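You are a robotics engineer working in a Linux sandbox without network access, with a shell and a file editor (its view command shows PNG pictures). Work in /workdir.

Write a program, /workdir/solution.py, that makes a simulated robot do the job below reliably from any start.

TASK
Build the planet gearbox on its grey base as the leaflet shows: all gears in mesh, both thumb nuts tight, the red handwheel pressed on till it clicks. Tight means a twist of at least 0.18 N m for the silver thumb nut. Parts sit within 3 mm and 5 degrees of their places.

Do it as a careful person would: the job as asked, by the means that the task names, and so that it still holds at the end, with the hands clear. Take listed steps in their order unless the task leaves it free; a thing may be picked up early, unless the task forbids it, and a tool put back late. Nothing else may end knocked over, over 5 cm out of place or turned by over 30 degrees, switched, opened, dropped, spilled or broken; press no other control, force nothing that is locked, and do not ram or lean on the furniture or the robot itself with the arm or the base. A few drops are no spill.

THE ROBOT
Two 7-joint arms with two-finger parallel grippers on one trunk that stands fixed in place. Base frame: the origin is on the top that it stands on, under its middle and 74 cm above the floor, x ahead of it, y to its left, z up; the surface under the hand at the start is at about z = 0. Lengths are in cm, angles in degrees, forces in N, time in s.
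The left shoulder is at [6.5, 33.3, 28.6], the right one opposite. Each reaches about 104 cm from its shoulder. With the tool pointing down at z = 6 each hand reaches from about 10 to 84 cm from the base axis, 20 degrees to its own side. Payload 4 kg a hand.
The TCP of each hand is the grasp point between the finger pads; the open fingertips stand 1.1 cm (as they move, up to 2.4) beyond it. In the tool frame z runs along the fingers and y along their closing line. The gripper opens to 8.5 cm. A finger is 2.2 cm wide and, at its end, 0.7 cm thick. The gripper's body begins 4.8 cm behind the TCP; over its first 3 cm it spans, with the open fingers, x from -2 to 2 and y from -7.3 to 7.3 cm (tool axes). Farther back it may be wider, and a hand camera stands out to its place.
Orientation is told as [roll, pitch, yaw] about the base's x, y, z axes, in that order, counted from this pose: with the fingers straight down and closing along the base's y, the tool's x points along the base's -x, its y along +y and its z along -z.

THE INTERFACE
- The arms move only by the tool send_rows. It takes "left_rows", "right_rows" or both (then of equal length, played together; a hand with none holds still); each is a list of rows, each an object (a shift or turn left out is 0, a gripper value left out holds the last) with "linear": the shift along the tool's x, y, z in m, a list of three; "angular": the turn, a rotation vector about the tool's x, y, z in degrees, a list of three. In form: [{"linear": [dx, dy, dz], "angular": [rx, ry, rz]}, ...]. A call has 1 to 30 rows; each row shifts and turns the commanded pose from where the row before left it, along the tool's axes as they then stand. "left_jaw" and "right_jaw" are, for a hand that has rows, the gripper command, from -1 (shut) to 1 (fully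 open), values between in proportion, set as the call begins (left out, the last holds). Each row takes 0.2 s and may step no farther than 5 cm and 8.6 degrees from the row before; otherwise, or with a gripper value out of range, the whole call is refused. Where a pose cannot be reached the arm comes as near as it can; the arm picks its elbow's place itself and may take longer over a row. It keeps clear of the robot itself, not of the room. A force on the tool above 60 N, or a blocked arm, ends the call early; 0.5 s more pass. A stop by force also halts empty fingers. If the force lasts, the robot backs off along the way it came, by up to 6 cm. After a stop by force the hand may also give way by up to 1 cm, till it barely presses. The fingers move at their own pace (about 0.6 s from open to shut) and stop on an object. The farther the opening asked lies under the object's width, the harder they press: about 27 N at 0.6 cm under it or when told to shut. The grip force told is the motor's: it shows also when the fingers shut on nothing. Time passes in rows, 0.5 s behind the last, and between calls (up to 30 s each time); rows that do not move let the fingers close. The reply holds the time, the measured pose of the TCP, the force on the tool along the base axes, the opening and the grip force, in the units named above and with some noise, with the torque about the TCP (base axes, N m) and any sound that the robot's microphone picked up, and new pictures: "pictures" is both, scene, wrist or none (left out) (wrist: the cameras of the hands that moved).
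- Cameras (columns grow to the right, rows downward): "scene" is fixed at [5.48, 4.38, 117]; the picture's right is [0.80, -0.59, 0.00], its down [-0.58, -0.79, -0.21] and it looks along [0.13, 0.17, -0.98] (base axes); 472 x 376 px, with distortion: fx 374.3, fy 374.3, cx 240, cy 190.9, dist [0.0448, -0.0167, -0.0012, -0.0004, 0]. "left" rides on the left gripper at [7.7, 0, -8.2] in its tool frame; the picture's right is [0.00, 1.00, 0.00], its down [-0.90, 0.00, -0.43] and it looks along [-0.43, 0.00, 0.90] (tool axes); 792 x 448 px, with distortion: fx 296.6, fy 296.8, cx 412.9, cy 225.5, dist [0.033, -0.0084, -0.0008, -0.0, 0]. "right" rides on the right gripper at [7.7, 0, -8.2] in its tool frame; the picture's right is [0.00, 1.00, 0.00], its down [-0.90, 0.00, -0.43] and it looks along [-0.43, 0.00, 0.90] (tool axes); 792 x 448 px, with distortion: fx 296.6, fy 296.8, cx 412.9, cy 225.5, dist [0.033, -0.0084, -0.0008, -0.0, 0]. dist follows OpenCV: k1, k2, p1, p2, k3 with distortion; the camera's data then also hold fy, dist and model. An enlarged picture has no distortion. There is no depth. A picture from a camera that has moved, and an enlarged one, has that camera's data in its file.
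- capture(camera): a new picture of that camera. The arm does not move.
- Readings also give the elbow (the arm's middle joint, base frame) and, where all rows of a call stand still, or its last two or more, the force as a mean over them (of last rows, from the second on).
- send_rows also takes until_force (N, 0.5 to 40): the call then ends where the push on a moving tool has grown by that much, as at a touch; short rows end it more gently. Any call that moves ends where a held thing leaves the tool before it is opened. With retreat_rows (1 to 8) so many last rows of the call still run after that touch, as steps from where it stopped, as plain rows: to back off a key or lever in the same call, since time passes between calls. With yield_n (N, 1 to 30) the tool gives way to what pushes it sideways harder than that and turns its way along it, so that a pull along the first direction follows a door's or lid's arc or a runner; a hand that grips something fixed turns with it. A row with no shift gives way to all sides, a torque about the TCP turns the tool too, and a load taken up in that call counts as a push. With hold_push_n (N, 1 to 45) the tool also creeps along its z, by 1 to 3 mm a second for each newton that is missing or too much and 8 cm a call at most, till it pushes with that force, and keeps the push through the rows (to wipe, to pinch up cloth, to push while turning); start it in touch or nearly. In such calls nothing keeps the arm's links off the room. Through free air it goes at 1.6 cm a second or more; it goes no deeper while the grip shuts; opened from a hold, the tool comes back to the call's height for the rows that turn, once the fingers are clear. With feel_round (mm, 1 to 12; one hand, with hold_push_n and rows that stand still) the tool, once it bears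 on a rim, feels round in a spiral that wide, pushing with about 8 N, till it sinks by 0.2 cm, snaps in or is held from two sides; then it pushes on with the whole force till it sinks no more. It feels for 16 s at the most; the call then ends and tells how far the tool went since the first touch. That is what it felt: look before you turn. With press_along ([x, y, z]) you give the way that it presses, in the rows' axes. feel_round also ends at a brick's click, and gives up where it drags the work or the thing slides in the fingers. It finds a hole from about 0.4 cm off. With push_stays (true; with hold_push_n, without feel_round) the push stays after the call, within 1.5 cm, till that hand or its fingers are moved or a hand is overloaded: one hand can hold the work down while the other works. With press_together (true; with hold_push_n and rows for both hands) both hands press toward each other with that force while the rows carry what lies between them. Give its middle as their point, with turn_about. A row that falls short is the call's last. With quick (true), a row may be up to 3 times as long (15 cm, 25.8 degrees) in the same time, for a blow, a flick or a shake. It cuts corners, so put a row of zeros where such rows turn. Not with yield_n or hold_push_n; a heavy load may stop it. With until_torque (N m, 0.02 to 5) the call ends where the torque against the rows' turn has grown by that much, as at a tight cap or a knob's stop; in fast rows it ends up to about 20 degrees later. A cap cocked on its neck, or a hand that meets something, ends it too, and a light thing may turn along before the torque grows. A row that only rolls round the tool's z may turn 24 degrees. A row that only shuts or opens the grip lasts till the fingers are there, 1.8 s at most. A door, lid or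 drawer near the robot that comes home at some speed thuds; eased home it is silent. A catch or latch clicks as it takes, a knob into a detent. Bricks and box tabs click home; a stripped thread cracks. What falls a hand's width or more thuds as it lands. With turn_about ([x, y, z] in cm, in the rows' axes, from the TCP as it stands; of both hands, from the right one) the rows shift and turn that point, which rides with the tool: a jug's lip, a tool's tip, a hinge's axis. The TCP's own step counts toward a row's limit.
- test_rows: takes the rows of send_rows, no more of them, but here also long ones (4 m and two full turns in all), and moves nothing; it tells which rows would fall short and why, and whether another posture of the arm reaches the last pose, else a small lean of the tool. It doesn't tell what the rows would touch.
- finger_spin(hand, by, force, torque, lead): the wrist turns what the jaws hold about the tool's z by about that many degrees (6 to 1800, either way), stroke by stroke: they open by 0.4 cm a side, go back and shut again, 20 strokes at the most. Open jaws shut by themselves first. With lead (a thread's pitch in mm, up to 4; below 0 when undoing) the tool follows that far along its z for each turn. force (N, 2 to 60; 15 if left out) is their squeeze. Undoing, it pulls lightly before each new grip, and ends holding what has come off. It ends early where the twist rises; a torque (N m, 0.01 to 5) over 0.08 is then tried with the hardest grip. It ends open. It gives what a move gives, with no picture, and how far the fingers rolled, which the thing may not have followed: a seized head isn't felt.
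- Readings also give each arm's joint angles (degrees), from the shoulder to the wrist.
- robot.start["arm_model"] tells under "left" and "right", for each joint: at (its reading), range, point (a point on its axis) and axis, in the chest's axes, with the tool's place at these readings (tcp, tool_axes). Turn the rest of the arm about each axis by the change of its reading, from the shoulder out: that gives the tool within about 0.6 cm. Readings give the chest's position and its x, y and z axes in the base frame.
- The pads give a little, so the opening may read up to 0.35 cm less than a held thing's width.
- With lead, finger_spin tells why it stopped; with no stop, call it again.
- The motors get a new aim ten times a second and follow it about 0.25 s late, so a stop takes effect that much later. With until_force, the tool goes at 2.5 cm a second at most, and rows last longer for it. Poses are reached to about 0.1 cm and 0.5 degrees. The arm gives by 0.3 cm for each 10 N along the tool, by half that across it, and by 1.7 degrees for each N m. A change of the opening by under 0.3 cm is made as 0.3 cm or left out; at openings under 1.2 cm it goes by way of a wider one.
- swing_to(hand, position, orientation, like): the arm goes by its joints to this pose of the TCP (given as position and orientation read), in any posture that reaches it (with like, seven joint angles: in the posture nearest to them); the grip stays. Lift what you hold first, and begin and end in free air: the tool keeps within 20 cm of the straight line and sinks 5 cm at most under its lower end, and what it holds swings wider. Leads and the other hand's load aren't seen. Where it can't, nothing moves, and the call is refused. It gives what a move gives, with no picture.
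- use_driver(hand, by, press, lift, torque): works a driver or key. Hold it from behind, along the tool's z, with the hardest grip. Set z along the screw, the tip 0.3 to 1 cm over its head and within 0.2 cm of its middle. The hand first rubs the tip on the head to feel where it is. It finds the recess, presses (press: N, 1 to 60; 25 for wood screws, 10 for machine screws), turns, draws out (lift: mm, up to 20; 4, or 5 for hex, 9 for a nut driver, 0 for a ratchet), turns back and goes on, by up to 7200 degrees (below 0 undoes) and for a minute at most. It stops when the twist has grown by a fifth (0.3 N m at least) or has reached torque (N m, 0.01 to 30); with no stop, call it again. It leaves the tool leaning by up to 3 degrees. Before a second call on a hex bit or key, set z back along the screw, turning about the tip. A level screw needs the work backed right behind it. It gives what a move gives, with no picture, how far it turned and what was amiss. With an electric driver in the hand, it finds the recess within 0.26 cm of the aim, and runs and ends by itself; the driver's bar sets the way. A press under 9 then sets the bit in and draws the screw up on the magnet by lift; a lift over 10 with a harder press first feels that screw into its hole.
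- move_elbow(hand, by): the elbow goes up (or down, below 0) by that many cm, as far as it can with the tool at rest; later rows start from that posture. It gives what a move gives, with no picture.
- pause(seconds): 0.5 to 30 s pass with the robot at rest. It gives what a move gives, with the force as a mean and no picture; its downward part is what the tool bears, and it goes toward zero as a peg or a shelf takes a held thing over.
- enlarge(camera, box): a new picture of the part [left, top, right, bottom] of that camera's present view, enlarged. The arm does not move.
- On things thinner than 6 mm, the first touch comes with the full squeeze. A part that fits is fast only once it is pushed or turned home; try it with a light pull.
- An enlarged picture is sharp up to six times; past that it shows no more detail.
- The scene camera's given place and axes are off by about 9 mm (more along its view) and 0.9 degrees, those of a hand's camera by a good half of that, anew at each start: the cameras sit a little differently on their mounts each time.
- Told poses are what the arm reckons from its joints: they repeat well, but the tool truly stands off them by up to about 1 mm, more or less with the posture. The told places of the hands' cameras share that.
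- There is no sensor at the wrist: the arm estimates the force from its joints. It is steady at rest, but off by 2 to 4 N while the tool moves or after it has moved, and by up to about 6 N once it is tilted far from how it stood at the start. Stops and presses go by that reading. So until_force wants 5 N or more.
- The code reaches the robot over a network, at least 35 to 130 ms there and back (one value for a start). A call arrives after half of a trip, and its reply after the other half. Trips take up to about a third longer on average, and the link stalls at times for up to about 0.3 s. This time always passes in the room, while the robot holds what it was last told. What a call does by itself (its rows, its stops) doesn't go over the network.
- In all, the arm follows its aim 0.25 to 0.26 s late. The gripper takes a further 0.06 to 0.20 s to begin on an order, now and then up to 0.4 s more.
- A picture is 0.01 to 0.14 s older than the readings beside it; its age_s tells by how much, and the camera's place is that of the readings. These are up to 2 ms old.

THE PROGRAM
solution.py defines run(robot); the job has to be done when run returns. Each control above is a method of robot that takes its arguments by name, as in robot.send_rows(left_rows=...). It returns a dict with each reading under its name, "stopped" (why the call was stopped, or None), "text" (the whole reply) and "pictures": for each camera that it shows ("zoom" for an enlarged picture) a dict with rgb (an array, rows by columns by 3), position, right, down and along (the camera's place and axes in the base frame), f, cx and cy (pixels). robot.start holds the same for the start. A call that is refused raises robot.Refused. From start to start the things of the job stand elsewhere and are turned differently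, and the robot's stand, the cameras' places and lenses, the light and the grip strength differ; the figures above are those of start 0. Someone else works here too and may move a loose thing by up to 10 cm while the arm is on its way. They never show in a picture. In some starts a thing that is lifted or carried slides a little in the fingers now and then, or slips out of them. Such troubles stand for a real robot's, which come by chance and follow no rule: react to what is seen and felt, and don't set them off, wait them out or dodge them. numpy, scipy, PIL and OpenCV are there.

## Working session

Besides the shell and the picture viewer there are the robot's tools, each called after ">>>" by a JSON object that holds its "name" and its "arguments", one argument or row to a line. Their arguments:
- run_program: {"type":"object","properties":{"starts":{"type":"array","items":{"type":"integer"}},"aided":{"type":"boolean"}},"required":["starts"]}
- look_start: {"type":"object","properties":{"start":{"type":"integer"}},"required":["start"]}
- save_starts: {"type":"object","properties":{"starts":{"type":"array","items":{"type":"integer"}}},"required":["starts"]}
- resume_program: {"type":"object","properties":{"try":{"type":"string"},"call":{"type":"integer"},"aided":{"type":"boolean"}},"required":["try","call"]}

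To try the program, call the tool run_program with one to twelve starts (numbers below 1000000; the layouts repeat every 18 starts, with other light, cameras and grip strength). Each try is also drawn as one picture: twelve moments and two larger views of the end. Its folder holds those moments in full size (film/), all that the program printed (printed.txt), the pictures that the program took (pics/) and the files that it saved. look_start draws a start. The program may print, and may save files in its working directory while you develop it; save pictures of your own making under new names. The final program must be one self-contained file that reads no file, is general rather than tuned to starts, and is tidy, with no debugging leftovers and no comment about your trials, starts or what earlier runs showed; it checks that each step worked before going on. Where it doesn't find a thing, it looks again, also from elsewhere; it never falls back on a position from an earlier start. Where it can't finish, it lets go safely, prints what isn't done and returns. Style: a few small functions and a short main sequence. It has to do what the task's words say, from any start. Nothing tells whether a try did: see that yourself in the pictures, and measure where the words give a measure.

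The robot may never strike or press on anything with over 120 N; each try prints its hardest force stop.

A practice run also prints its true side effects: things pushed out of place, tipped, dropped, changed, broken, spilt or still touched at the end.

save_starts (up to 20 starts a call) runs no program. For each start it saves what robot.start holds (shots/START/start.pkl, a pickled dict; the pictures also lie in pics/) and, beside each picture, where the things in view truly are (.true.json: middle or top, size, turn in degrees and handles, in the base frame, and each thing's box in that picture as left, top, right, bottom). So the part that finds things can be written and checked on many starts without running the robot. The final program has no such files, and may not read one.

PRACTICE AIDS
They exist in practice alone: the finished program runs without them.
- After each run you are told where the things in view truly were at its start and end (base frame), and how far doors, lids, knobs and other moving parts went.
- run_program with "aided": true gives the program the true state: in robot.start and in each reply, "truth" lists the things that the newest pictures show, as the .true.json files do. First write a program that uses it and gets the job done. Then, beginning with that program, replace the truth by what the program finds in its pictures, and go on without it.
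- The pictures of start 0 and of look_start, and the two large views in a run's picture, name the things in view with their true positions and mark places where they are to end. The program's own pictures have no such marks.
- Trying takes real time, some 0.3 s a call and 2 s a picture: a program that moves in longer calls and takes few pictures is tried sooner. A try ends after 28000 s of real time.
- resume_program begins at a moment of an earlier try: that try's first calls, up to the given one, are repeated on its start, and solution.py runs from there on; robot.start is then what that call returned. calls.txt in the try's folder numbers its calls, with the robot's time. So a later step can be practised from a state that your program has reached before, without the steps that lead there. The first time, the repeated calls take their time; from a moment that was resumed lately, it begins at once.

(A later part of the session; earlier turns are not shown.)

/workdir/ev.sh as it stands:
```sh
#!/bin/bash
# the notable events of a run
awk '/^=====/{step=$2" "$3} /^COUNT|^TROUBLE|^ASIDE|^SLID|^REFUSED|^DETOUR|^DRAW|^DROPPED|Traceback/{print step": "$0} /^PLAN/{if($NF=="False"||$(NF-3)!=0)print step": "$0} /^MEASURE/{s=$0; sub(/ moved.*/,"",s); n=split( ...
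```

```bash
cd /workdir; grep -n "DROPPED nut" runs/025_start29/log.txt; n=$(grep -n "DROPPED nut" runs/025_start29/log.txt | cut -d: -f1); sed -n "$n,$((n+70))p" runs/025_start29/log.txt | sed 's/  */ /g' | cut -c1-200; cat dev/dbg.py dev/state.py dev/main.py dev/fake.py | head -170
```

```text
1178:DROPPED nut [ 2.72 -3.69  4.1 ] [ 37.06 -29.97  10.55]
DROPPED nut [ 2.72 -3.69 4.1 ] [ 37.06 -29.97 10.55]
 #985 1877.6 l send_4 {'left_jaw': -0.12} [37.07, -29.99, 12.83] [0.0, 0.3, 120.3] F [-2.09, -1.16, 0.41] g 3.81 0.1 j [64, 66, 3, 26, -2, 87, -3] {'heard': 'thud'}
 #986 1879.2 l pause0 {'seconds': 1.0} [37.07, -29.99, 12.83] [0.0, 0.3, 120.3] F [-2.07, -1.15, 0.41] g 3.81 0.1 j [64, 66, 3, 26, -2, 87, -3] 
 #987 1881.0 l send_4 {'left_jaw': -1.0} [37.07, -29.99, 12.82] [0.0, 0.3, 120.3] F [-2.09, -1.17, 0.36] g 0.0 17.6 j [64, 66, 3, 26, -2, 87, -3] 
TROUBLE dropped on purpose
 #988 1883.6 l send_8 {'until_force': 20} [37.01, -30.04, 16.83] [0.0, 0.3, 120.3] F [-1.24, -1.03, -0.72] g 0.0 18.2 j [64, 67, 3, 18, -2, 95, -4] 
 #989 1885.4 l send_4 {'left_jaw': -0.17} [37.02, -30.04, 16.83] [0.0, 0.3, 120.3] F [-1.17, -1.14, -0.71] g 3.48 0.1 j [64, 67, 3, 18, -2, 95, -4] 
 #990 1887.3 l send_9 [36.87, -29.86, 20.63] [-0.1, 0.4, 120.3] F [-0.2, -2.0, -1.7] g 3.48 0.0 j [64, 71, 6, 2, -6, 107, -4] {'left hand out of reach, approached as far as the arm can': 'row 6 (row 6
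DETOUR left 0 7
DETOUR left 0 7
DETOUR left 0 7
DETOUR left 0 7
TROUBLE the left hand has no place to wait
 #991 1908.2 l send_8 {'until_force': 20} [36.77, -29.74, 21.47] [-0.1, 0.7, 120.3] F [-0.5, -0.9, -1.1] g 3.48 0.1 j [64, 70, 9, 2, -9, 107, -4] {'left hand out of reach, approached as far as the arm
DETOUR left 0 7
DETOUR left 0 7
DETOUR left 0 7
DETOUR left 0 7
TROUBLE the left hand has no place to wait
 #992 1929.0 l send_8 {'until_force': 20} [36.8, -29.61, 22.38] [-0.2, 1.1, 120.3] F [-0.5, -1.0, -1.3] g 3.48 0.1 j [64, 69, 12, 2, -11, 108, -4] {'left hand out of reach, approached as far as the ar
DETOUR left 0 7
DETOUR left 0 7
DETOUR left 0 7
DETOUR left 0 7
TROUBLE the left hand has no place to wait
 #993 1951.3 l send_8 {'until_force': 20} [36.73, -29.45, 23.17] [-0.2, 1.3, 120.3] F [-0.7, -1.3, -0.5] g 3.48 0.0 j [64, 69, 14, 2, -13, 108, -4] {'left hand out of reach, approached as far as the a
DETOUR left 0 7
DETOUR left 0 7
DETOUR left 0 7
DETOUR left 0 7
TROUBLE the left hand has no place to wait
 #994 1973.2 l send_8 {'until_force': 20} [36.62, -29.39, 24.0] [-0.1, 1.6, 120.3] F [-0.8, -0.9, -1.0] g 3.48 0.1 j [64, 68, 15, 2, -15, 108, -4] {'left hand out of reach, approached as far as the ar
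DETOUR left 0 8
DETOUR left 0 8
DETOUR left 0 8
DETOUR left 0 8
TROUBLE the left hand has no place to wait
 #995 1996.1 l send_8 {'until_force': 20} [36.62, -29.24, 24.69] [-0.2, 1.9, 120.3] F [-0.9, -0.6, 0.3] g 3.48 0.1 j [64, 67, 16, 2, -16, 109, -4] {'left hand out of reach, approached as far as the ar
DETOUR left 0 8
DETOUR left 0 8
DETOUR left 0 8
DETOUR left 0 8
TROUBLE the left hand has no place to wait
 #996 2019.0 l send_8 {'until_force': 20} [36.56, -29.1, 25.27] [-0.2, 2.0, 120.3] F [-1.3, -1.1, 0.2] g 3.48 0.1 j [64, 67, 19, 2, -19, 109, -4] {'left hand out of reach, approached as far as the arm
DETOUR left 0 8
DETOUR left 0 8
DETOUR left 0 8
DETOUR left 0 8
TROUBLE the left hand has no place to wait
 #997 2041.1 l send_8 {'until_force': 20} [36.44, -29.03, 26.04] [-0.2, 2.4, 120.3] F [-1.2, -1.1, -0.7] g 3.48 0.0 j [64, 66, 22, 2, -21, 110, -4] {'left hand out of reach, approached as far as the a
DETOUR left 0 8
DETOUR left 0 8
DETOUR left 0 8
DETOUR left 0 8
TROUBLE the left hand has no place to wait
 #998 2062.6 l send_8 {'until_force': 20} [36.44, -28.9, 26.79] [0.1, 2.8, 120.3] F [-2.3, -1.3, -0.4] g 3.48 0.0 j [64, 65, 23, 2, -22, 110, -4] {'left hand out of reach, approached as far as the arm
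DETOUR left 0 8
DETOUR left 0 8
DETOUR left 0 8
DETOUR left 0 8
TROUBLE the left hand has no place to wait
 #999 2082.9 l send_8 {'until_force': 20} [36.31, -28.73, 27.39] [0.2, 2.9, 120.3] F [-2.2, -0.8, -0.6] g 3.48 0.0 j [64, 65, 23, 1, -22, 111, -4] {'left hand out of reach, approached as far as the ar
DETOUR left 0 8
DETOUR left 0 8
DETOUR left 0 8
DETOUR left 0 8
TROUBLE the left hand has no place to wait
 #1000 2104.6 l send_8 {'until_force': 20} [36.22, -28.58, 28.52] [-0.2, 3.5, 120.3] F [-1.6, -1.0, -0.5] g 3.48 0.0 j [64, 64, 25, 2, -24, 111, -4] {'left hand out of reach, approached as far as the 
DETOUR left 0 8
DETOUR left 0 8
DETOUR left 0 8


# ---- development only
import pickle as _pk, time as _tm, sys as _sys
np.set_printoptions(suppress=True, precision=2, linewidth=200)
_LOG = open('log.txt', 'w', buffering=1)
_N = [0, 0]
def log(*a):
    print(*a, file=_LOG)
_B = []
_binit = Bench.__init__
def _binit2(self, *a):
    _binit(self, *a); _B[:] = [self]
Bench.__init__ = _binit2
_look, _call = Hand.look, Hand.call
def _look2(self, point, size, screens=()):
    v = _look(self, point, size, screens)
    _N[0] += 1
    v.id = _N[0]
    pic = dict(self.readings['pictures']['zoom'])
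    pic['rgb'] = cv2.imencode('.png', pic['rgb'][..., ::-1])[1]
    _pk.dump(dict(pic=pic, told=v.told, err=self.mount_error, tool=self.pose, gap=self.gap, hand=self.name, point=np.array(point), size=size, base=self.base,
                  screens=[(t.kind, t.pose) for t in screens], things=[(t.kind, t.pose, t.fitted, t.score) for b in _B for t in b.things], load=self.load and (self.load.kind, self.load.pose), who=_sys._getframe(1).f_code.co_name), open(f'v{_N[0]:03d}.pkl', 'wb'))
    log(f'  look v{_N[0]:03d}', self.name, _sys._getframe(1).f_code.co_name, np.array(point), size)
    return v
def _call2(self, control, **a):
    r = _call(self, control, **a)
    _N[1] += 1
    if control not in ('enlarge', 'pause', 'test_rows', 'capture') or (control == 'pause' and a['seconds'] != 0.5):
        n = self.name
        opts = {k: (np.round(v, 2).tolist() if not isinstance(v, str) else v) for k, v in a.items() if not k.endswith('_rows') and k not in ('hand', 'like', 'position', 'orientation')}
        known = ('t', 'stopped', 'text', 'pictures', 'truth')
        extra = {k: v for k, v in r.items() if k not in known and 'went since' not in k and 'stopped' not in k and not k.startswith(('left_', 'right_', 'chest', 'left joints', 'right joints'))}
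        log(f'    #{_N[1]} {r["t"]} {n[0]} {control[:5]}{len(a.get(n+"_rows", []))}', opts or '', r[n + '_position'], r[n + '_orientation'], 'F', r.get(n + '_mean force', r[n + '_wrist_force']), 'g', r[n + '_finger_gap'], r[n + '_grip_force'],
            'j', np.round(r[n + '_joint angles']).astype(int).tolist(), r['stopped'] or '', extra or '')
    return r
Hand.look, Hand.call = _look2, _call2


def save(bench, tag):
    hs = [{k: v for k, v in h.__dict__.items() if k not in ('robot', 'readings', 'load')} for h in bench.hands]
    td = lambda t: dict(kind=t.kind, pose=t.pose, fitted=t.fitted, score=t.score)
    loads = [h.load and td(h.load) for h in bench.hands]
    extra = {k: v for k, v in bench.__dict__.items() if k not in ('hands', 'things')}
    _pk.dump((hs, loads, extra, [td(t) for t in bench.things], _N), open(f's_{tag}.pkl', 'wb'))
    log('SAVE', tag, 'call', _N[1])


def restore(robot, path):
    hs, loads, extra, things, n = _pk.load(open(path, 'rb'))
    _N[:] = n
    readings, hands = dict(robot.start), []
    for d, l in zip(hs, loads):
        h = Hand.__new__(Hand); h.__dict__.update(d, robot=robot, readings=readings, load=l and Thing(**l)); hands.append(h)
    bench = Bench.__new__(Bench); bench.__dict__.update(extra, hands=hands, things=[Thing(**t) for t in things])
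    _B[:] = [bench]
    return bench




RESUME = None
_STEP = [0]
_survey = survey
def _wrap(k, name, step, *details):
    def f(bench, *d):
        _STEP[:] = [k]; log('=====', k, name, 'cpu', round(_tm.process_time()), 'wall', round(_tm.time() - _T0))
        step(bench, *d)
        save(bench, str(k))
    return (name, f, *details)
_T0 = _tm.time()
STEPS = [_wrap(k, *s) for k, s in enumerate(STEPS)]
def survey(robot):
    if RESUME:
        return restore(robot, RESUME)
    bench = _survey(robot)
    for h in bench.hands: log('CAL', h.base[:3, 3], turn_of(h.base), h.mount_error[:3, 3], turn_of(h.mount_error))
    log('COUNT', {k: len(bench.loose(k)) for k in KINDS if len(bench.loose(k)) != KINDS[k].count}, 'odd', [(t.kind, t.middle.round(1).tolist(), round(lean_of(t.pose)), round(float(t.score), 2)) for t in bench.things if t.kind in KINDS and (lean_of(t.pose) > 1 or t.score < SURE)])
    save(bench, 'scan')
    return bench
#TAIL
if RESUME and RESUME.split('s_')[-1][:-4].isdigit(): STEPS = STEPS[int(RESUME.split('s_')[-1][:-4]) + 1:]
"""Kinematics-only stand-in for the robot, to test the planner."""
from dv import *
import dv
G = dv.__dict__
class Fake:
    class Refused(Exception): pass
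    def __init__(s, n=0):
        s.start = pickle.load(open(f'/workdir/shots/{n}/start.pkl', 'rb')); s.hands = {}; s.trace = []; s.width = 0
    def put(s, name, pose):
        s.trace.append((name, pose))
        e = Rotation.from_matrix((pose @ spin(180) @ DOWN)[:3, :3]).as_euler('xyz', degrees=True)
        return {f'{name}_position': pose[:3, 3].copy(), f'{name}_orientation': e, 'stopped': None, 'heard': 'snap'}
    def swing_to(s, hand, position, orientation, like):
        return s.put(hand, frame(position, Rotation.from_euler('xyz', orientation, degrees=True).as_rotvec(degrees=True)) @ DOWN @ spin(180))
    def send_rows(s, **a):
        n = 'left' if 'left_rows' in a else 'right'; p = s.hands[n].pose
        for r in a[n + '_rows']: p = p @ frame(100 * np.array(r.get('linear', (0, 0, 0))), r.get('angular', (0, 0, 0)))
        r = s.put(n, p)
        if n + '_jaw' in a: r[n + '_finger_gap'] = (a[n + '_jaw'] + 1) * OPEN / 2 or s.width
        return r
    def finger_spin(s, **a): return dict(stopped='torque asked for')
    def move_elbow(s, **a): return dict(stopped=None)
def world(n, base, things):
    r = Fake(n); rd = dict(r.start); hands = [Hand(r, k, rd) for k in ('left', 'right')]; r.hands = {h.name: h for h in hands}
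    b = Bench(hands, base); b.things = things; b.robot = r
    for h in hands:
        h.base = base; rd.update(r.put(h.name, tool_pose((36, .75 * h.shoulder[1], 38), 0)))
    return b
def saved(path):
    hs, loads, extra, things, _ = pickle.load(open('/workdir/runs/' + path, 'rb'))
    return world(0, extra['base'], [Thing(**t) for t in things])
def measure(bench, part, hand=None, hover=None):
    if hand:
        roll = hand.posture(hover)[5]
        visit(bench, hand, (pose for pose in viewpoints(bench, hand, part.middle, 6 + part.solid.size) if 60 < abs(hand.posture(pose)[5] - roll) < 130))
        travel(bench, hand, hover)
    part.score = 1
    if KINDS[part.kind].two_way and lean_of(part.pose) > 100: part.pose = part.pose @ frame(part.solid.middle) @ pitch(180) @ frame(-part.solid.middle)
    return True
_pick = pick
def pick(bench, part, plan):
    bench.robot.width = plan.width; _pick(bench, part, plan)
G.update(measure=measure, pick=pick, check_load=lambda hand: None, search=lambda *a: None,
         seen_at=lambda bench, hand, kind, seat: Thing(kind, seat, fitted=True))
def why(bench, hand, tool, gap, but=()):
    out = [round(min(hand.slack(up(h) @ tool) for h in (0, 6)))]
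    rooms = [(round(min(bench.clearance(hand, up(h) @ tool, gap, t.skin) for h in (0, 1.5, 3, 6)), 2), t.kind) for t in bench.things if t not in but]
    return out + [min(rooms), round(bench.clearance(hand, tool, gap, np.zeros((0, 3))), 2)]
```

```bash
cd /workdir; ./ev.sh 025_start22 | head -100
```

```text
: DETOUR left 7 10
: DETOUR left 5 10
: COUNT {} odd []
2 0 axle: DETOUR right 3 10
2 axle: DROPPED axle [ 4.77 -1.38 9.09] [37.33 17.88 11.8 ]
2 axle: TROUBLE dropped on purpose
2 axle: PLAN axle left [-41.72 44.43 106.07 22.06 56.03 21.6 ] 30 2.8 99 False
2 axle: ASIDE axle [62.32 -9.48 4.61] 180 [ -60.99 70.07 69.55 75.54 62.11 -133.5 ]
2 2 axle: DETOUR left 3 6
3 sun: TROUBLE the left hand was stopped on its way
3 sun: DRAW sun [38.76 5.45 4.22] [0.17 0.98 0. ] 24.2
3 sun: TROUBLE no sun is to be found where it can be gripped
3 sun: MEASURE sun [38.39 2.85 1.62] 109.0 0.78 moved [0.03 0.02 0.08] 2
3 sun: PLAN plate left [-43. 47.57 93.48 0.01 38.96 46.13] 0 8.5 45 False
3 sun: ASIDE plate [18.23 70.47 -0.03] 0 [ 72.13 39.85 115.05 -0.71 25.08 92.78]
3 sun: TROUBLE the left hand was stopped on its way
3 sun: MEASURE sun [38.33 2.79 1.53] 108.6 0.79 moved [-0.06 -0.06 -0.1 ] 2
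3 sun: DRAW sun [39.03 4.14 4.07] [1. 0. 0.] 27.3
3 sun: TROUBLE no sun is to be found where it can be gripped
3 sun: PLAN sun right [ 35.88 45.99 95.63 19.44 45.66 126.76] 15 1.9 60 False
3 sun: ASIDE sun [ 48.73 -19.52 2.53] 105 [ 22.3 38.8 109.89 0.2 31.4 -117.95]
3 sun: MEASURE sun [ 46.12 -17.46 1.5 ] 108.2 0.79 moved [-0.2 0.04 -0.19] 2
3 sun: PLAN sun right [ 24.82 38.5 111.84 -6.07 28.53 -108.24] 3 2.8 41 False
3 sun: ASIDE sun [ 35.93 -23.53 2.5 ] 105 [ 20.13 33.86 123.81 0.01 22.27 -19.82]
3 sun: PLAN sun left [-33.84 75.34 54.38 -55.11 80.39 131.42] 57 2.8 88 False
3 sun: ASIDE sun [ 38.33 -21.51 0.02] 0 [-79.45 53.68 102.4 98.25 41.89 31.61]
3 sun: TROUBLE the left hand was stopped on its way
3 sun: MEASURE sun [ 33.15 -21.38 2.05] 90.0 0.71 moved [ 0.02 -0.08 0.01] 2
3 sun: PLAN sun right [ 31.95 35.72 120.14 -9.63 40.96 -134.28] 18 2.8 61 False
3 sun: ASIDE sun [57.77 -2.4 2.51] 105 [20.92 52.27 77.83 13.26 48.76 92.53]
2 3 sun: DETOUR right 3 10
3 sun: PLAN sun right [ -0.54 67.79 77.37 63.5 69.48 -143.03] 58 2.8 102 False
3 sun: ASIDE sun [58.3 2.51 0. ] 0 [ 52.5 52.52 106.63 -109.17 39.87 -25.54]
2 3 sun: DETOUR right 4 10
3 sun: SLID change [-0.19 0.01 0.25] [-4.24 -2.94 -3.74] 0.88
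4 planet: PLAN planet right [ 75.91 66.68 47.5 9.9 43.17 -22.68] 24 3.7 59 True
5 planet: PLAN planet left [ 71.45 37.71 136.04 0.71 36.25 0.16] 30 3.7 63 False
5 planet: ASIDE planet [18.3 6.47 0. ] 0 [-63.18 45.34 105.78 -2.03 58.85 -1.62]
6 planet: SEAT planet [ 0.1 -0.1 -0.05] [-0.02 -0.13 14.99] 0.29
6 planet: PLAN planet left [ 68.21 30.99 134.62 -1.71 26.38 -2.08] 12 3.7 49 True
7 ring: SLID change [0.03 0.02 0.32] [-0.8 0.06 -0.04] 0.86
4 9 spacer: DETOUR right 3 6
9 spacer: DROPPED spacer [ 4.48 -2.93 6.99] [38.96 28.22 9.87]
9 spacer: TROUBLE dropped on purpose
9 spacer: DETOUR right 4 7
10 bridge: DRAW plate [46.59 26.59 0.98] [-0.17 0.98 0. ] 25.2
10 bridge: TROUBLE no plate is to be found where it can be gripped
10 bridge: DRAW plate [46.19 29.45 0.85] [ 0.17 -0.98 0. ] 25.7
10 bridge: TROUBLE no plate is to be found where it can be gripped
10 bridge: DRAW plate [46.85 25.88 0.86] [-0.17 -0.98 0. ] 28.8
10 bridge: TROUBLE no plate is to be found where it can be gripped
10 bridge: DRAW plate [46.41 22.4 0.93] [ 0.17 -0.98 0. ] 29.6
10 bridge: TROUBLE no plate is to be found where it can be gripped
10 bridge: DRAW plate [46.97 18.84 0.92] [-0.17 -0.98 0. ] 29.8
10 bridge: DETOUR right 4 8
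10 bridge: DETOUR right 3 8
10 bridge: TROUBLE no plate is to be found where it can be gripped
10 bridge: DRAW plate [46.42 15.07 0.92] [ 0.17 -0.98 0. ] 29.2
10 bridge: TROUBLE no plate is to be found where it can be gripped
10 bridge: DRAW plate [47.04 11.47 0.92] [-0.17 -0.98 0. ] 35.1
10 bridge: TROUBLE no plate is to be found where it can be gripped
10 bridge: DROPPED plate [ 2.52 -4.91 4.96] [36.9 17.51 9.52]
10 bridge: TROUBLE dropped on purpose
10 bridge: DETOUR left 5 8
10 bridge: DETOUR left 3 8
10 bridge: DETOUR left 4 8
2 10 bridge: DETOUR left 3 10
10 bridge: DETOUR left 4 10
2 10 bridge: DETOUR left 3 10
10 bridge: DETOUR left 4 10
10 bridge: DETOUR left 6 10
10 bridge: TROUBLE no plate is to be found where it can be gripped
10 bridge: MEASURE plate [39.75 14.37 3.13] 2.1 0.56 moved [0.11 0.02 0.23] 2
10 bridge: TROUBLE a plate is not where it was
10 bridge: DETOUR left 5 10
10 bridge: DETOUR left 3 10
10 bridge: TROUBLE no plate is to be found where it can be gripped
10 bridge: MEASURE plate [39.67 14.4 2.89] 6.5 0.73 moved [-0.03 -0.06 0.11] 2
10 bridge: PLAN plate right [ 33. 52.17 103.77 87.75 41.95 -147.49] 46 8.5 145 False
10 bridge: SLID change [ 0.15 0.05 -0.32] [0.65 9.38 1.59] 0.95
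10 bridge: ASIDE plate [62.32 -9.48 0.01] 0 [ 34.64 51.91 94.85 -60.91 29.21 107.72]
10 bridge: PLAN plate right [ 31.43 51.08 91.16 -41.6 28.94 87.45] 24 8.5 87 True
10 bridge: SLID change [-0.1 0. 0.25] [-0.6 0.04 0.18] 0.94
12 thumb: DROPPED nut [ 2.72 -3.69 4.09] [37.02 9.99 10.65]
12 thumb: TROUBLE dropped on purpose
12 thumb: PLAN nut right [ 58.73 53.12 77.22 -9.35 58.97 143.45] 12 4.3 56 True
16 handwheel: DETOUR right 3 6
16 handwheel: DROPPED wheel [ 1.01 -2.96 2.97] [35.33 19.46 10.32]
16 handwheel: TROUBLE dropped on purpose
16 handwheel: MEASURE wheel [36.91 19.05 1.05] 180.0 0.0 moved [-1.57 2.18 -6.54] 2
16 handwheel: DETOUR left 4 10
16 handwheel: DETOUR left 9 10
16 handwheel: TROUBLE no wheel is to be found where it can be gripped
16 handwheel: DETOUR left 4 10
16 handwheel: DETOUR left 7 10
16 handwheel: TROUBLE no wheel is to be found where it can be gripped
16 handwheel: MEASURE wheel [35.4 17.82 3.75] 55.1 0.36 moved [-1.64 0.94 -1.62] 2
```

```bash
cd /workdir; ./ev.sh 025_start24 | head -100
```

```text
2 : DETOUR left 4 9
: DETOUR left 9 9
: DETOUR left 5 9
: DETOUR left 3 10
: DETOUR left 4 10
: COUNT {} odd []
2 axle: TROUBLE the right hand was stopped on its way
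2 axle: PLAN axle right [ 62.27 42.29 120.77 -80.12 28.29 -35.04] 30 2.8 147 False
2 axle: ASIDE axle [42.27 32.5 4.59] 180 [ 41.81 65.99 81.7 99.41 48.06 -143.05]
2 axle: TROUBLE the right hand was stopped on its way
2 axle: DETOUR right 5 10
2 axle: DETOUR right 4 9
2 axle: DETOUR right 5 9
2 axle: PLAN axle right [ 70.29 67.4 51.34 -33.81 49.35 -102.67] 30 2.8 95 False
2 axle: ASIDE axle [42.27 32.5 4.59] 180 [ 41.79 66.24 81.31 99.11 48.25 -142.38]
2 axle: DETOUR right 6 10
2 3 sun: DETOUR left 3 10
5 planet: DETOUR right 3 6
5 planet: DETOUR right 10 6
5 planet: PLAN planet right [74.8 72.05 31.61 12.31 74.99 94.91] 12 3.7 53 True
2 5 planet: DETOUR right 3 5
6 planet: DETOUR right 3 8
6 planet: DETOUR right 4 8
6 planet: PLAN planet right [ 77.01 67.08 46.73 13.64 44.89 -32.02] 24 3.7 63 True
9 spacer: PLAN spacer left [-75.69 72.1 32.02 -11.74 79.41 -71.66] 12 3.6 43 True
9 spacer: DROPPED spacer [ 4.48 -2.93 7.02] [38.75 18.36 9.93]
9 spacer: TROUBLE dropped on purpose
9 spacer: PLAN spacer left [-15.69 42.23 105.56 19.75 41.56 134.09] 15 3.6 44 False
9 spacer: ASIDE spacer [21.14 -3.1 0.98] 90 [-66.1 37.12 115.22 0.08 27.63 -46.35]
9 spacer: TROUBLE the left hand was stopped on its way
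9 spacer: PLAN spacer left [-10.58 38.91 110.37 0. 30.72 153.48] 0 3.6 34 False
9 spacer: ASIDE spacer [41.64 33.58 0.96] 90 [ -0.85 34.6 122.32 0.42 23.18 58.6 ]
2 9 spacer: DETOUR right 3 10
9 spacer: PLAN spacer right [49.18 68.23 49.38 34.35 57.12 90.92] 30 3.6 88 False
9 spacer: ASIDE spacer [42.24 48.5 2.48] 180 [ 52.24 80.38 44.28 83.28 40.4 -109.76]
9 spacer: DETOUR right 7 10
10 bridge: DROPPED plate [ 2.52 -4.91 4.99] [36.74 7.5 9.53]
10 bridge: TROUBLE dropped on purpose
10 bridge: PLAN plate left [-32.4 50.5 85.59 -8.39 55.48 67.37] 13 8.5 53 False
10 bridge: ASIDE plate [42.24 52.5 -0.02] 0 [ 29.13 40.48 112.9 0.79 26.18 8.42]
11 collar: TROUBLE the right hand was stopped on its way
11 collar: PLAN bush left [-48.63 72.39 53.02 -61.21 57.44 111.2 ] 50 3.4 80 False
11 collar: ASIDE bush [18.45 3.63 1.28] 90 [-72.22 55.6 89.14 5.24 74.87 4.72]
11 collar: PLAN bush right [ 75.21 57.17 77.87 -2.28 78.13 -31.14] 33 4.2 83 False
11 collar: ASIDE bush [ 46.33 -15.5 0.02] 0 [ -7.69 67.7 80.83 43.7 81.55 -154.85]
2 11 collar: DETOUR right 3 8
12 thumb: MEASURE nut [45.49 -1.25 0.69] 0.0 0.03 moved [-0.77 -2.14 -0.14] 2
12 thumb: TROUBLE a nut is not where it was
12 thumb: DROPPED nut [ 2.72 -3.69 4.12] [37.11 0.03 10.64]
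12 thumb: TROUBLE dropped on purpose
12 thumb: PLAN nut right [ 53.51 44.63 98.34 -14.45 44.49 133.69] 12 4.3 81 True
16 handwheel: DROPPED wheel [ 1.01 -2.96 2.97] [35.27 9.57 10.28]
16 handwheel: TROUBLE dropped on purpose
16 handwheel: DETOUR left 7 8
16 handwheel: DETOUR left 6 8
2 16 handwheel: DETOUR left 3 10
16 handwheel: DETOUR left 4 9
16 handwheel: DETOUR left 3 9
16 handwheel: DETOUR left 4 10
16 handwheel: DETOUR left 3 10
16 handwheel: TROUBLE no wheel is to be found where it can be gripped
16 handwheel: DETOUR left 9 10
16 handwheel: DETOUR left 7 10
16 handwheel: DETOUR left 4 10
16 handwheel: DETOUR left 3 10
16 handwheel: DETOUR left 4 10
16 handwheel: DETOUR left 3 10
16 handwheel: TROUBLE no wheel is to be found where it can be gripped
3 16 handwheel: DETOUR left 3 10
16 handwheel: DETOUR left 5 10
16 handwheel: DETOUR left 7 10
16 handwheel: DETOUR left 3 10
16 handwheel: TROUBLE no wheel is to be found where it can be gripped
2 16 handwheel: DETOUR left 3 10
16 handwheel: DETOUR left 4 10
16 handwheel: DETOUR left 5 10
16 handwheel: TROUBLE no wheel is to be found where it can be gripped
16 handwheel: DETOUR left 6 9
16 handwheel: DETOUR left 7 10
16 handwheel: DETOUR left 5 10
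16 handwheel: TROUBLE no wheel is to be found where it can be gripped
2 16 handwheel: DETOUR left 3 10
16 handwheel: DETOUR left 6 10
16 handwheel: DETOUR left 4 10
2 16 handwheel: TROUBLE no wheel is to be found where it can be gripped
5 16 handwheel: DETOUR left 3 10
16 handwheel: TROUBLE no wheel is to be found where it can be gripped
```

```bash
cd /workdir; for r in 22 24; do echo "== $r"; grep -B3 "was stopped on its way" runs/025_start$r/log.txt | sed 's/  */ /g' | cut -c1-260; done; for r in 22 24; do echo "== $r"; ./ev.sh 025_start$r | grep -v DETOUR | tail -n 14; cat runs/025_start$r/printed.txt | tail -5 | cut -c1-300; done
```

```text
== 22
 #419 851.8 l send_8 [27.77, -11.66, 16.04] [0.0, -0.1, 115.4] F [-0.63, -1.18, -0.72] g 1.19 26.1 j [63, 33, -2, 89, 1, 58, 0] 
 #420 853.9 l swing0 [34.08, 0.19, 15.96] [-0.2, -0.1, 125.9] F [-1.2, -0.5, -0.3] g 1.19 25.7 j [50, 26, 1, 102, 0, 52, 5] 
 #421 855.5 l swing0 [36.04, 10.47, 16.06] [0.5, 0.2, 135.3] F [-0.5, -0.1, 0.1] g 0.0 21.3 j [36, 20, 0, 112, -1, 48, 9] stopped (left hand): the held thing left the tool; the commanded pose is now the measured one 
TROUBLE the left hand was stopped on its way
--
 #486 1069.6 l swing0 [43.15, -1.56, 24.06] [0.0, 0.2, 90.8] F [-1.1, -2.2, -1.7] g 7.8 26.1 j [42, 30, -1, 79, 0, 71, 46] 
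 #487 1071.3 l swing0 [50.85, 13.19, 23.98] [0.0, 0.4, 102.6] F [-0.6, -1.9, -0.9] g 7.8 26.2 j [23, 28, -1, 83, 0, 69, 54] 
 #488 1073.4 l swing0 [53.17, 29.21, 24.03] [0.0, 0.4, 114.0] F [-0.1, -0.9, -0.8] g 2.75 0.1 j [4, 25, 0, 86, -1, 68, 62] stopped (left hand): the held thing left the tool; the commanded pose is now the measured one {'heard': 'thud'}
TROUBLE the left hand was stopped on its way
--
 #610 1443.6 l swing0 [36.86, -20.97, 30.97] [0.1, -49.7, -20.1] F [-3.5, -0.6, 0.0] g 1.19 26.0 j [80, 27, 1, 92, 60, 49, 85] 
 #611 1445.3 l swing0 [36.81, -21.0, 22.95] [1.1, -52.1, -19.4] F [-4.2, -1.1, -1.1] g 1.19 25.5 j [81, 35, 1, 98, 73, 47, 65] 
 #612 1446.9 l swing0 [36.85, -21.01, 16.75] [1.4, -52.3, -19.3] F [-3.9, -1.0, -0.9] g 0.0 21.0 j [81, 41, 1, 100, 81, 45, 52] stopped (left hand): the held thing left the tool; the commanded pose is now the measured one {'heard': 'thud'}
TROUBLE the left hand was stopped on its way
== 24
 #301 640.4 r send_7 [52.72, -14.32, 13.98] [0.1, 0.0, 64.7] F [0.28, -1.1, -0.14] g 1.2 23.7 j [23, 36, 2, 89, -1, 55, -136] 
 #302 644.8 r swing0 [46.53, -2.21, 14.09] [0.2, 0.0, 154.5] F [1.1, -1.0, 0.3] g 1.2 23.9 j [37, 36, 0, 88, 0, 56, -63] 
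 #303 647.3 r swing0 [43.27, 2.17, 14.15] [0.1, 0.1, -169.4] F [0.2, -1.6, 1.2] g 0.0 18.8 j [44, 36, 1, 87, -1, 56, -32] stopped (right hand): the held thing left the tool; the commanded pose is now the measured one {'heard': 'thud'}
TROUBLE the right hand was stopped on its way
--
 #345 730.0 r swing0 [43.17, 23.43, 11.96] [-2.8, 40.6, -65.2] F [0.7, -2.4, -0.1] g 1.16 23.4 j [40, 55, 1, 68, -49, 60, 104] 
 #346 732.8 r swing0 [42.66, 30.21, 11.98] [0.9, 59.9, -79.2] F [0.1, -2.0, 0.8] g 1.16 23.8 j [41, 57, -2, 84, -92, 46, 133] 
 #347 734.1 r send_7 [42.64, 30.32, 6.6] [0.9, 59.9, -79.2] F [0.9, -2.1, 1.8] g 0.0 19.4 j [40, 63, -3, 83, -95, 46, 140] stopped in row 5 (right hand): the held thing left the tool; the commanded pose is now the measured one 
TROUBLE the right hand was stopped on its way
--
ASIDE spacer [21.14 -3.1 0.98] 90 [-66.1 37.12 115.22 0.08 27.63 -46.35]
 #800 1545.4 l send_7 [47.39, 28.61, 12.05] [15.0, 0.0, 14.5] F [-0.44, -0.32, 0.64] g 1.84 23.4 j [15, 33, 0, 102, 16, 54, 140] 
 #801 1546.9 l swing0 [47.07, 27.0, 12.02] [14.6, -1.6, 19.2] F [0.9, 0.0, 1.2] g 0.0 19.3 j [18, 32, 0, 102, 15, 54, 133] stopped (left hand): the held thing left the tool; the commanded pose is now the measured one {'heard': 'thud'}
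TROUBLE the left hand was stopped on its way
--
 #1056 2039.8 r send_5 [37.38, -36.3, 9.71] [0.0, 0.3, 176.6] F [0.6, 0.75, -1.1] g 2.56 24.0 j [-7, 22, -1, 128, 1, 30, 2] 
 #1057 2041.3 r send_5 [37.38, -36.31, 13.99] [0.0, 0.3, 176.6] F [0.36, -0.91, 0.08] g 2.56 23.7 j [-7, 16, -1, 125, 0, 40, 2] 
 #1058 2042.6 r swing0 [40.27, -31.83, 14.06] [-0.1, 0.2, -175.7] F [-1.0, -0.4, 0.1] g 0.0 19.0 j [2, 18, 0, 120, 0, 41, 3] stopped (right hand): the held thing left the tool; the commanded pose is now the measured one {'heard': 'thud'}
TROUBLE the right hand was stopped on its way
== 22
10 bridge: PLAN plate right [ 33. 52.17 103.77 87.75 41.95 -147.49] 46 8.5 145 False
10 bridge: SLID change [ 0.15 0.05 -0.32] [0.65 9.38 1.59] 0.95
10 bridge: ASIDE plate [62.32 -9.48 0.01] 0 [ 34.64 51.91 94.85 -60.91 29.21 107.72]
10 bridge: PLAN plate right [ 31.43 51.08 91.16 -41.6 28.94 87.45] 24 8.5 87 True
10 bridge: SLID change [-0.1 0. 0.25] [-0.6 0.04 0.18] 0.94
12 thumb: DROPPED nut [ 2.72 -3.69 4.09] [37.02 9.99 10.65]
12 thumb: TROUBLE dropped on purpose
12 thumb: PLAN nut right [ 58.73 53.12 77.22 -9.35 58.97 143.45] 12 4.3 56 True
16 handwheel: DROPPED wheel [ 1.01 -2.96 2.97] [35.33 19.46 10.32]
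16 handwheel: TROUBLE dropped on purpose
16 handwheel: MEASURE wheel [36.91 19.05 1.05] 180.0 0.0 moved [-1.57 2.18 -6.54] 2
16 handwheel: TROUBLE no wheel is to be found where it can be gripped
16 handwheel: TROUBLE no wheel is to be found where it can be gripped
16 handwheel: MEASURE wheel [35.4 17.82 3.75] 55.1 0.36 moved [-1.64 0.94 -1.62] 2
The gearbox is built.
== 24
12 thumb: MEASURE nut [45.49 -1.25 0.69] 0.0 0.03 moved [-0.77 -2.14 -0.14] 2
12 thumb: TROUBLE a nut is not where it was
12 thumb: DROPPED nut [ 2.72 -3.69 4.12] [37.11 0.03 10.64]
12 thumb: TROUBLE dropped on purpose
12 thumb: PLAN nut right [ 53.51 44.63 98.34 -14.45 44.49 133.69] 12 4.3 81 True
16 handwheel: DROPPED wheel [ 1.01 -2.96 2.97] [35.27 9.57 10.28]
16 handwheel: TROUBLE dropped on purpose
16 handwheel: TROUBLE no wheel is to be found where it can be gripped
16 handwheel: TROUBLE no wheel is to be found where it can be gripped
16 handwheel: TROUBLE no wheel is to be found where it can be gripped
16 handwheel: TROUBLE no wheel is to be found where it can be gripped
16 handwheel: TROUBLE no wheel is to be found where it can be gripped
2 16 handwheel: TROUBLE no wheel is to be found where it can be gripped
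16 handwheel: TROUBLE no wheel is to be found where it can be gripped
The gearbox is built.
```

```bash
cd /workdir; ls runs/025_start24 | grep -v "^v[0-9]" | head -40; n=$(grep -n "DROPPED wheel" runs/025_start24/log.txt | cut -d: -f1); tail -n +$n runs/025_start24/log.txt | grep -v "^    #\|DETOUR" | sed 's/  */ /g' | cut -c1-150 | head -60; cat /tmp/show.py; cat /tmp/t27.py
```

```text
calls.txt
film
film.png
log.txt
pics
printed.txt
s_0.pkl
s_1.pkl
s_10.pkl
s_11.pkl
s_12.pkl
s_13.pkl
s_14.pkl
s_15.pkl
s_16.pkl
s_2.pkl
s_3.pkl
s_4.pkl
s_5.pkl
s_6.pkl
s_7.pkl
s_8.pkl
s_9.pkl
s_scan.pkl
solution.py
DROPPED wheel [ 1.01 -2.96 2.97] [35.27 9.57 10.28]
TROUBLE dropped on purpose
 look v222 left look_over [35.32 9.58 0. ] 22
 look v223 left look_over [33.29 10.85 1.2 ] 9.199243905509768
 stance wheel 0 0.0
 stance wheel 90 0.0
 stance wheel 22 0.47
SEEN wheel [34.31 9.88 5.3 ] 22 0.47
 look v224 left look_over [33.41 8.48 0. ] 28
 look v225 left look_over [34.15 10.74 1.2 ] 9.199243905509768
 stance wheel 0 0.0
 stance wheel 90 0.0
 stance wheel 1 0.42
SEEN wheel [35.11 9.52 6.2 ] 1 0.42
 look v226 left look_over [42.32 -7.73 0.02] 28
 look v227 left look_over [16.76 21.15 -0.01] 28
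 look v228 left look_over [46.26 38.38 -0.01] 28
 look v229 right look_over [ 9. -14.22 0.01] 28
 look v230 right look_over [ 57.86 -18.68 0.03] 28
 look v231 left look_over [21.25 46.47 -0.02] 28
 look v232 right look_over [ 40.36 -32.76 0.03] 28
 look v233 left look_over [62.46 44.1 -0.01] 28
 look v234 left look_over [ 69.53 -16.27 0.03] 28
 look v235 left look_over [-1.73 28.43 -0.02] 28
 look v236 right look_over [ 20.36 -36.53 0.03] 28
 look v237 left look_over [ 0.25 43.44 -0.03] 28
 look v238 left look_over [35.55 64.68 -0.03] 28
 look v239 right look_over [ 59.17 -41.88 0.04] 28
 look v240 right look_over [ -0.97 -36.9 0.02] 28
 look v241 left look_over [62.62 62.73 -0.02] 28
 look v242 left look_over [70.24 52.54 -0.01] 28
 look v243 right look_over [ 70.37 -41.46 0.04] 28
 look v244 left look_over [ 4.22 65.94 -0.04] 28
TROUBLE no wheel is to be found where it can be gripped
 look v245 left look_over [35.32 9.58 0. ] 22
 look v246 left look_over [33.27 10.83 1.2 ] 9.199243905509768
 stance wheel 0 0.0
 stance wheel 90 0.0
 stance wheel 15 0.49
SEEN wheel [34.5 9.88 5.42] 15 0.49
 look v247 left look_over [34.3 8.49 0. ] 24
 look v248 left look_over [34.3 11.44 1.2 ] 9.199243905509768
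 stance wheel 180 0.0
 stance wheel 90 0.0
 stance wheel 0 0.37
SEEN wheel [35.11 9.52 6.15] 0 0.37
 look v249 left look_over [40.07 -5.01 0.01] 24
 look v250 left look_over [26.91 25.11 -0.01] 24
 look v251 left look_over [45.12 35.93 -0.01] 24
 look v252 left look_over [15.21 -7.76 0.01] 24
 look v253 left look_over [ 4.84 11.35 -0. ] 24
 look v254 right look_over [ 34.34 -20.24 0.02] 24
 look v255 right look_over [ 47.84 -20.5 0.03] 24
 look v256 left look_over [12.93 31.12 -0.01] 24
 look v257 left look_over [ 63.26 -16.4 0.03] 24
 look v258 left look_over [58.54 41.95 -0.01] 24
 look v259 right look_over [ 15.41 -24.87 0.02] 24
 look v260 left look_over [24.46 52.03 -0.02] 24
 look v261 left look_over [-0.94 38.84 -0.02] 24
 look v262 right look_over [ -1.66 -17.57 0.01] 24
import sys; sys.path.insert(0,'/workdir/dev')
from dv import *
run=sys.argv[1]; ims=[]
for n in sys.argv[2].split(','):
    v=load(f'/workdir/runs/{run}/v{int(n):03d}.pkl')
    items=[]
    if len(sys.argv)>3 and sys.argv[3]=='t':
        items=[(Thing(k,p).solid,p) for k,p,f,s in v.d['things'] if k in KINDS]
        if v.d['load']: items.append((SHAPES[v.d['load'][0]], v.d['tool']@v.d['load'][1]))
    s=float(os.environ.get('S',.5))
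    ims.append(draw(v,items,s,n+' '+v.d['who']))
tile(ims,int(os.environ.get('C',3)))
import sys; sys.path.insert(0,'/workdir/dev')
from dv import *
import dv
def case(run,ns,kinds,reach):
    vs=[load(f'/workdir/runs/{run}/v{n:03d}.pkl') for n in ns]; d=vs[-1].d
    b=Bench.__new__(Bench); b.base=d['base']; b.things=[Thing(k,p,f,s) for k,p,f,s in d['things']]
    t=time.time(); th=recognise(b,vs,kinds,d['point'],reach); print(run,ns,th.kind,th.middle,round(lean_of(th.pose)),round(th.score,2),round(time.time()-t,1),'s')
    return th,vs
if __name__=='__main__':
    dv.log=lambda *a: print('   ',*a,end='')
    for ns in ((65,66),(71,72),(77,78),(81,82)): case('023_start7',ns,['axle'],1.6)
    case('023_start7',(76,),['axle'],2.4)
    case('023_start5',(180,181),['nut'],1.6); case('023_start5',(179,),['nut'],2)
    case('023_start5',(86,87),['sun'],1.6)
```

```bash
cd /workdir; export OMP_NUM_THREADS=1 OPENBLAS_NUM_THREADS=1; S=.7 C=2 python3 /tmp/show.py 025_start24 222,223,225,246; n=$(grep -n "DROPPED wheel" runs/025_start24/log.txt | cut -d: -f1); tail -n +$n runs/025_start24/log.txt | grep -v "DETOUR" | tail -n 45| sed 's/  */ /g' | cut -c1-190
```

```text
 #2747 5551.1 l send_4 {'left_jaw': 0.4} [35.25, 9.39, 18.63] [0.0, 0.1, -60.2] F [-0.24, 0.15, 2.42] g 5.97 0.0 j [41, 18, 3, 110, -1, 53, -157] 
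 #2748 5560.1 l swing0 [35.19, 9.42, 16.72] [0.0, 0.0, 140.1] F [-1.5, -0.4, 2.0] g 5.97 0.1 j [38, 19, -1, 112, 0, 49, 1] 
 #2749 5568.8 l swing0 [35.09, 9.47, 14.81] [-0.2, -0.1, -19.7] F [-0.8, 0.1, 0.5] g 5.97 0.0 j [36, 21, -4, 114, 2, 45, 160] 
 look v422 left look_at [35.11 9.47 6.28] 7.9593951244078145
 #2752 5577.7 l swing0 [35.2, 9.48, 11.16] [0.5, 0.1, 111.0] F [-0.4, 0.2, 2.6] g 5.97 0.1 j [38, 25, -1, 116, 0, 39, 31] 
 look v423 left look_at [35.11 9.47 6.28] 7.9593951244078145
 stance wheel 0 0.0
 stance wheel 90 0.0
 stance wheel 0 0.95
MEASURE wheel [35.15 9.47 6.24] 0.4 0.95 moved [ 0.04 0. -0.03] 2
PLAN wheel left [ -38.56 28.53 117.87 -0.68 33.69 -151.38] 0 5.9 35 True
 #2755 5590.8 l send_4 {'left_jaw': 0.4} [35.19, 9.49, 11.17] [0.5, 0.1, 110.9] F [-0.49, 0.29, 2.3] g 5.97 0.2 j [38, 25, -1, 116, 0, 39, 31] 
 #2756 5596.7 l swing0 [35.2, 9.52, 11.16] [0.4, -0.4, -157.8] F [-1.2, -0.3, 2.0] g 5.97 0.0 j [39, 25, 1, 116, -2, 38, -59] 
 #2757 5602.0 l swing0 [35.2, 9.55, 11.05] [-0.4, -0.3, -66.8] F [-0.2, -0.7, 1.4] g 5.97 0.2 j [40, 25, 2, 116, -2, 38, -150] 
 #2758 5604.0 l send_7 {'until_force': 10} [35.17, 9.42, 9.08] [-0.3, 0.1, -66.4] F [0.34, -0.16, 2.19] g 5.97 0.1 j [40, 28, 2, 117, -2, 35, -150] 
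 #2759 5605.5 l send_5 {'until_force': 10} [35.14, 9.48, 8.43] [-0.3, 0.1, -66.4] F [-0.86, -0.43, 1.37] g 5.97 0.1 j [40, 28, 2, 118, -2, 34, -150] 
 #2760 5607.3 l send_4 {'left_jaw': -1.0} [35.14, 9.48, 8.42] [-0.3, 0.1, -66.4] F [-0.8, -0.43, 1.5] g 4.24 23.9 j [40, 28, 2, 118, -2, 34, -150] 
 #2761 5608.8 l send_5 [35.14, 9.51, 10.4] [-0.3, 0.1, -66.4] F [-1.1, -0.17, 1.51] g 4.24 24.1 j [40, 26, 3, 117, -2, 38, -150] 
 look v424 left check_load [35.15 9.5 8.21] 6.9593951244078145
LOAD wheel [-0.02 -0.03 3.39] change [-0. -0.04 -0. ] [ 0. 0. -0.] 0.95
 #2764 5612.7 l send_5 [35.16, 9.56, 13.99] [-0.3, 0.1, -66.4] F [-0.11, 0.9, -0.47] g 4.24 23.2 j [41, 22, 3, 114, -2, 44, -150] 
 #2765 5615.7 l swing0 [34.35, 12.5, 13.98] [0.1, 0.2, -109.6] F [0.2, 1.2, 3.0] g 4.24 23.8 j [36, 19, 1, 119, 0, 42, -106] 
 #2766 5616.8 l send_3 [34.27, 12.51, 12.54] [0.0, 0.2, -110.1] F [-0.3, -0.46, 0.91] g 4.24 24.4 j [36, 21, 1, 120, 0, 39, -106] 
 look v425 left check_load [34.24 12.52 10.35] 6.9593951244078145
LOAD wheel [-0.02 -0.03 3.39] change [-0. 0. 0.] [ 0. 0. -0.] 0.93
 #2769 5619.9 l send_5 {'until_force': 10} [34.33, 12.48, 11.39] [0.0, 0.2, -110.1] F [-2.13, -0.95, -0.63] g 4.24 23.5 j [36, 22, 1, 121, 0, 37, -105] 
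 #2770 5621.2 l send_4 {'until_force': 10} [34.34, 12.47, 11.0] [0.0, 0.2, -109.6] F [-0.85, -1.11, 0.56] g 4.24 23.3 j [37, 23, 1, 121, 0, 36, -106] 
 #2771 5622.4 l send_3 {'until_force': 10} [34.25, 12.53, 10.74] [0.5, 0.2, -110.1] F [-0.97, -0.9, -0.32] g 4.24 23.7 j [37, 23, 1, 122, 0, 35, -106] 
 off [-0.04 0.04 1.25] [ 0.2 -0.35 -0.24]
 #2772 5624.8 l send_13 {'until_force': 6} [34.34, 12.5, 9.67] [0.0, 0.1, -109.6] F [-0.2, 0.4, 2.7] g 4.24 23.4 j [37, 25, 1, 122, 0, 34, -106] stopped in row 10 (left hand): the force on t
 height [0.02 0.01 0.18] [-0.11 0.06 0.26]
 #2773 5627.0 l send_8 {'hold_push_n': 8, 'press_along': [-0.0, 0.0, 1.0]} [34.35, 12.49, 9.65] [0.0, 0.1, -109.6] F [-0.99, 1.1, 7.41] g 4.24 23.4 j [37, 25, 1, 122, 0, 34, -106] 
 height [0.03 0. 0.16] [-0.11 0.06 0.26]
 #2774 5629.1 l send_8 {'hold_push_n': 8, 'press_along': [-0.0, 0.0, 1.0]} [34.35, 12.48, 9.65] [0.0, 0.1, -109.6] F [-1.08, 1.06, 7.68] g 4.24 23.9 j [37, 25, 1, 122, 0, 34, -106] 
 height [ 0.03 -0.01 0.16] [-0.11 0.06 0.26]
 #2775 5631.3 l send_8 {'hold_push_n': 20, 'press_along': [-0.0, 0.0, 1.0]} [34.32, 12.45, 9.53] [-0.1, 0.1, -109.6] F [-3.77, 1.82, 18.44] g 4.24 24.1 j [37, 25, 1, 122, -1, 34, -106] {'hea
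 #2776 5633.4 l send_4 {'left_jaw': 0.21} [34.3, 12.48, 9.53] [0.0, 0.2, -109.6] F [-1.43, 0.07, 2.99] g 5.21 0.0 j [37, 25, 1, 122, -1, 33, -106] 
 #2777 5635.8 l send_9 [34.36, 12.51, 13.85] [0.1, 0.2, -109.6] F [-1.42, -0.8, 0.59] g 5.21 0.0 j [37, 20, 1, 119, 0, 42, -106] 
 look v426 left seen_at [34.29 12.49 7.3 ] 7.9593951244078145
SEAT wheel [-0.03 -0.11 -0.07] [-0.68 0.31 0. ] 0.96
SAVE 16 call 2779
 #2780 5639.2 l swing0 [40.98, 21.74, 22.42] [0.2, 0.1, -118.1] F [-0.5, -0.3, 2.9] g 5.21 0.1 j [18, 13, 1, 108, 0, 59, -79] 
 #2781 5641.2 l swing0 [44.52, 33.12, 30.97] [0.1, 0.0, -126.3] F [0.1, 0.2, 0.1] g 5.21 0.0 j [1, 11, 2, 94, 0, 75, -53] 
 #2782 5643.3 l swing0 [44.27, 45.54, 39.5] [0.1, 0.1, -135.3] F [-0.4, 1.4, 0.9] g 5.21 0.0 j [-16, 12, 3, 77, -1, 91, -26] 
 #2783 5645.4 l swing0 [39.99, 57.71, 48.02] [0.3, 0.1, -144.0] F [-2.1, 0.2, 1.8] g 5.21 0.1 j [-34, 17, 4, 54, -2, 109, 1] 
```

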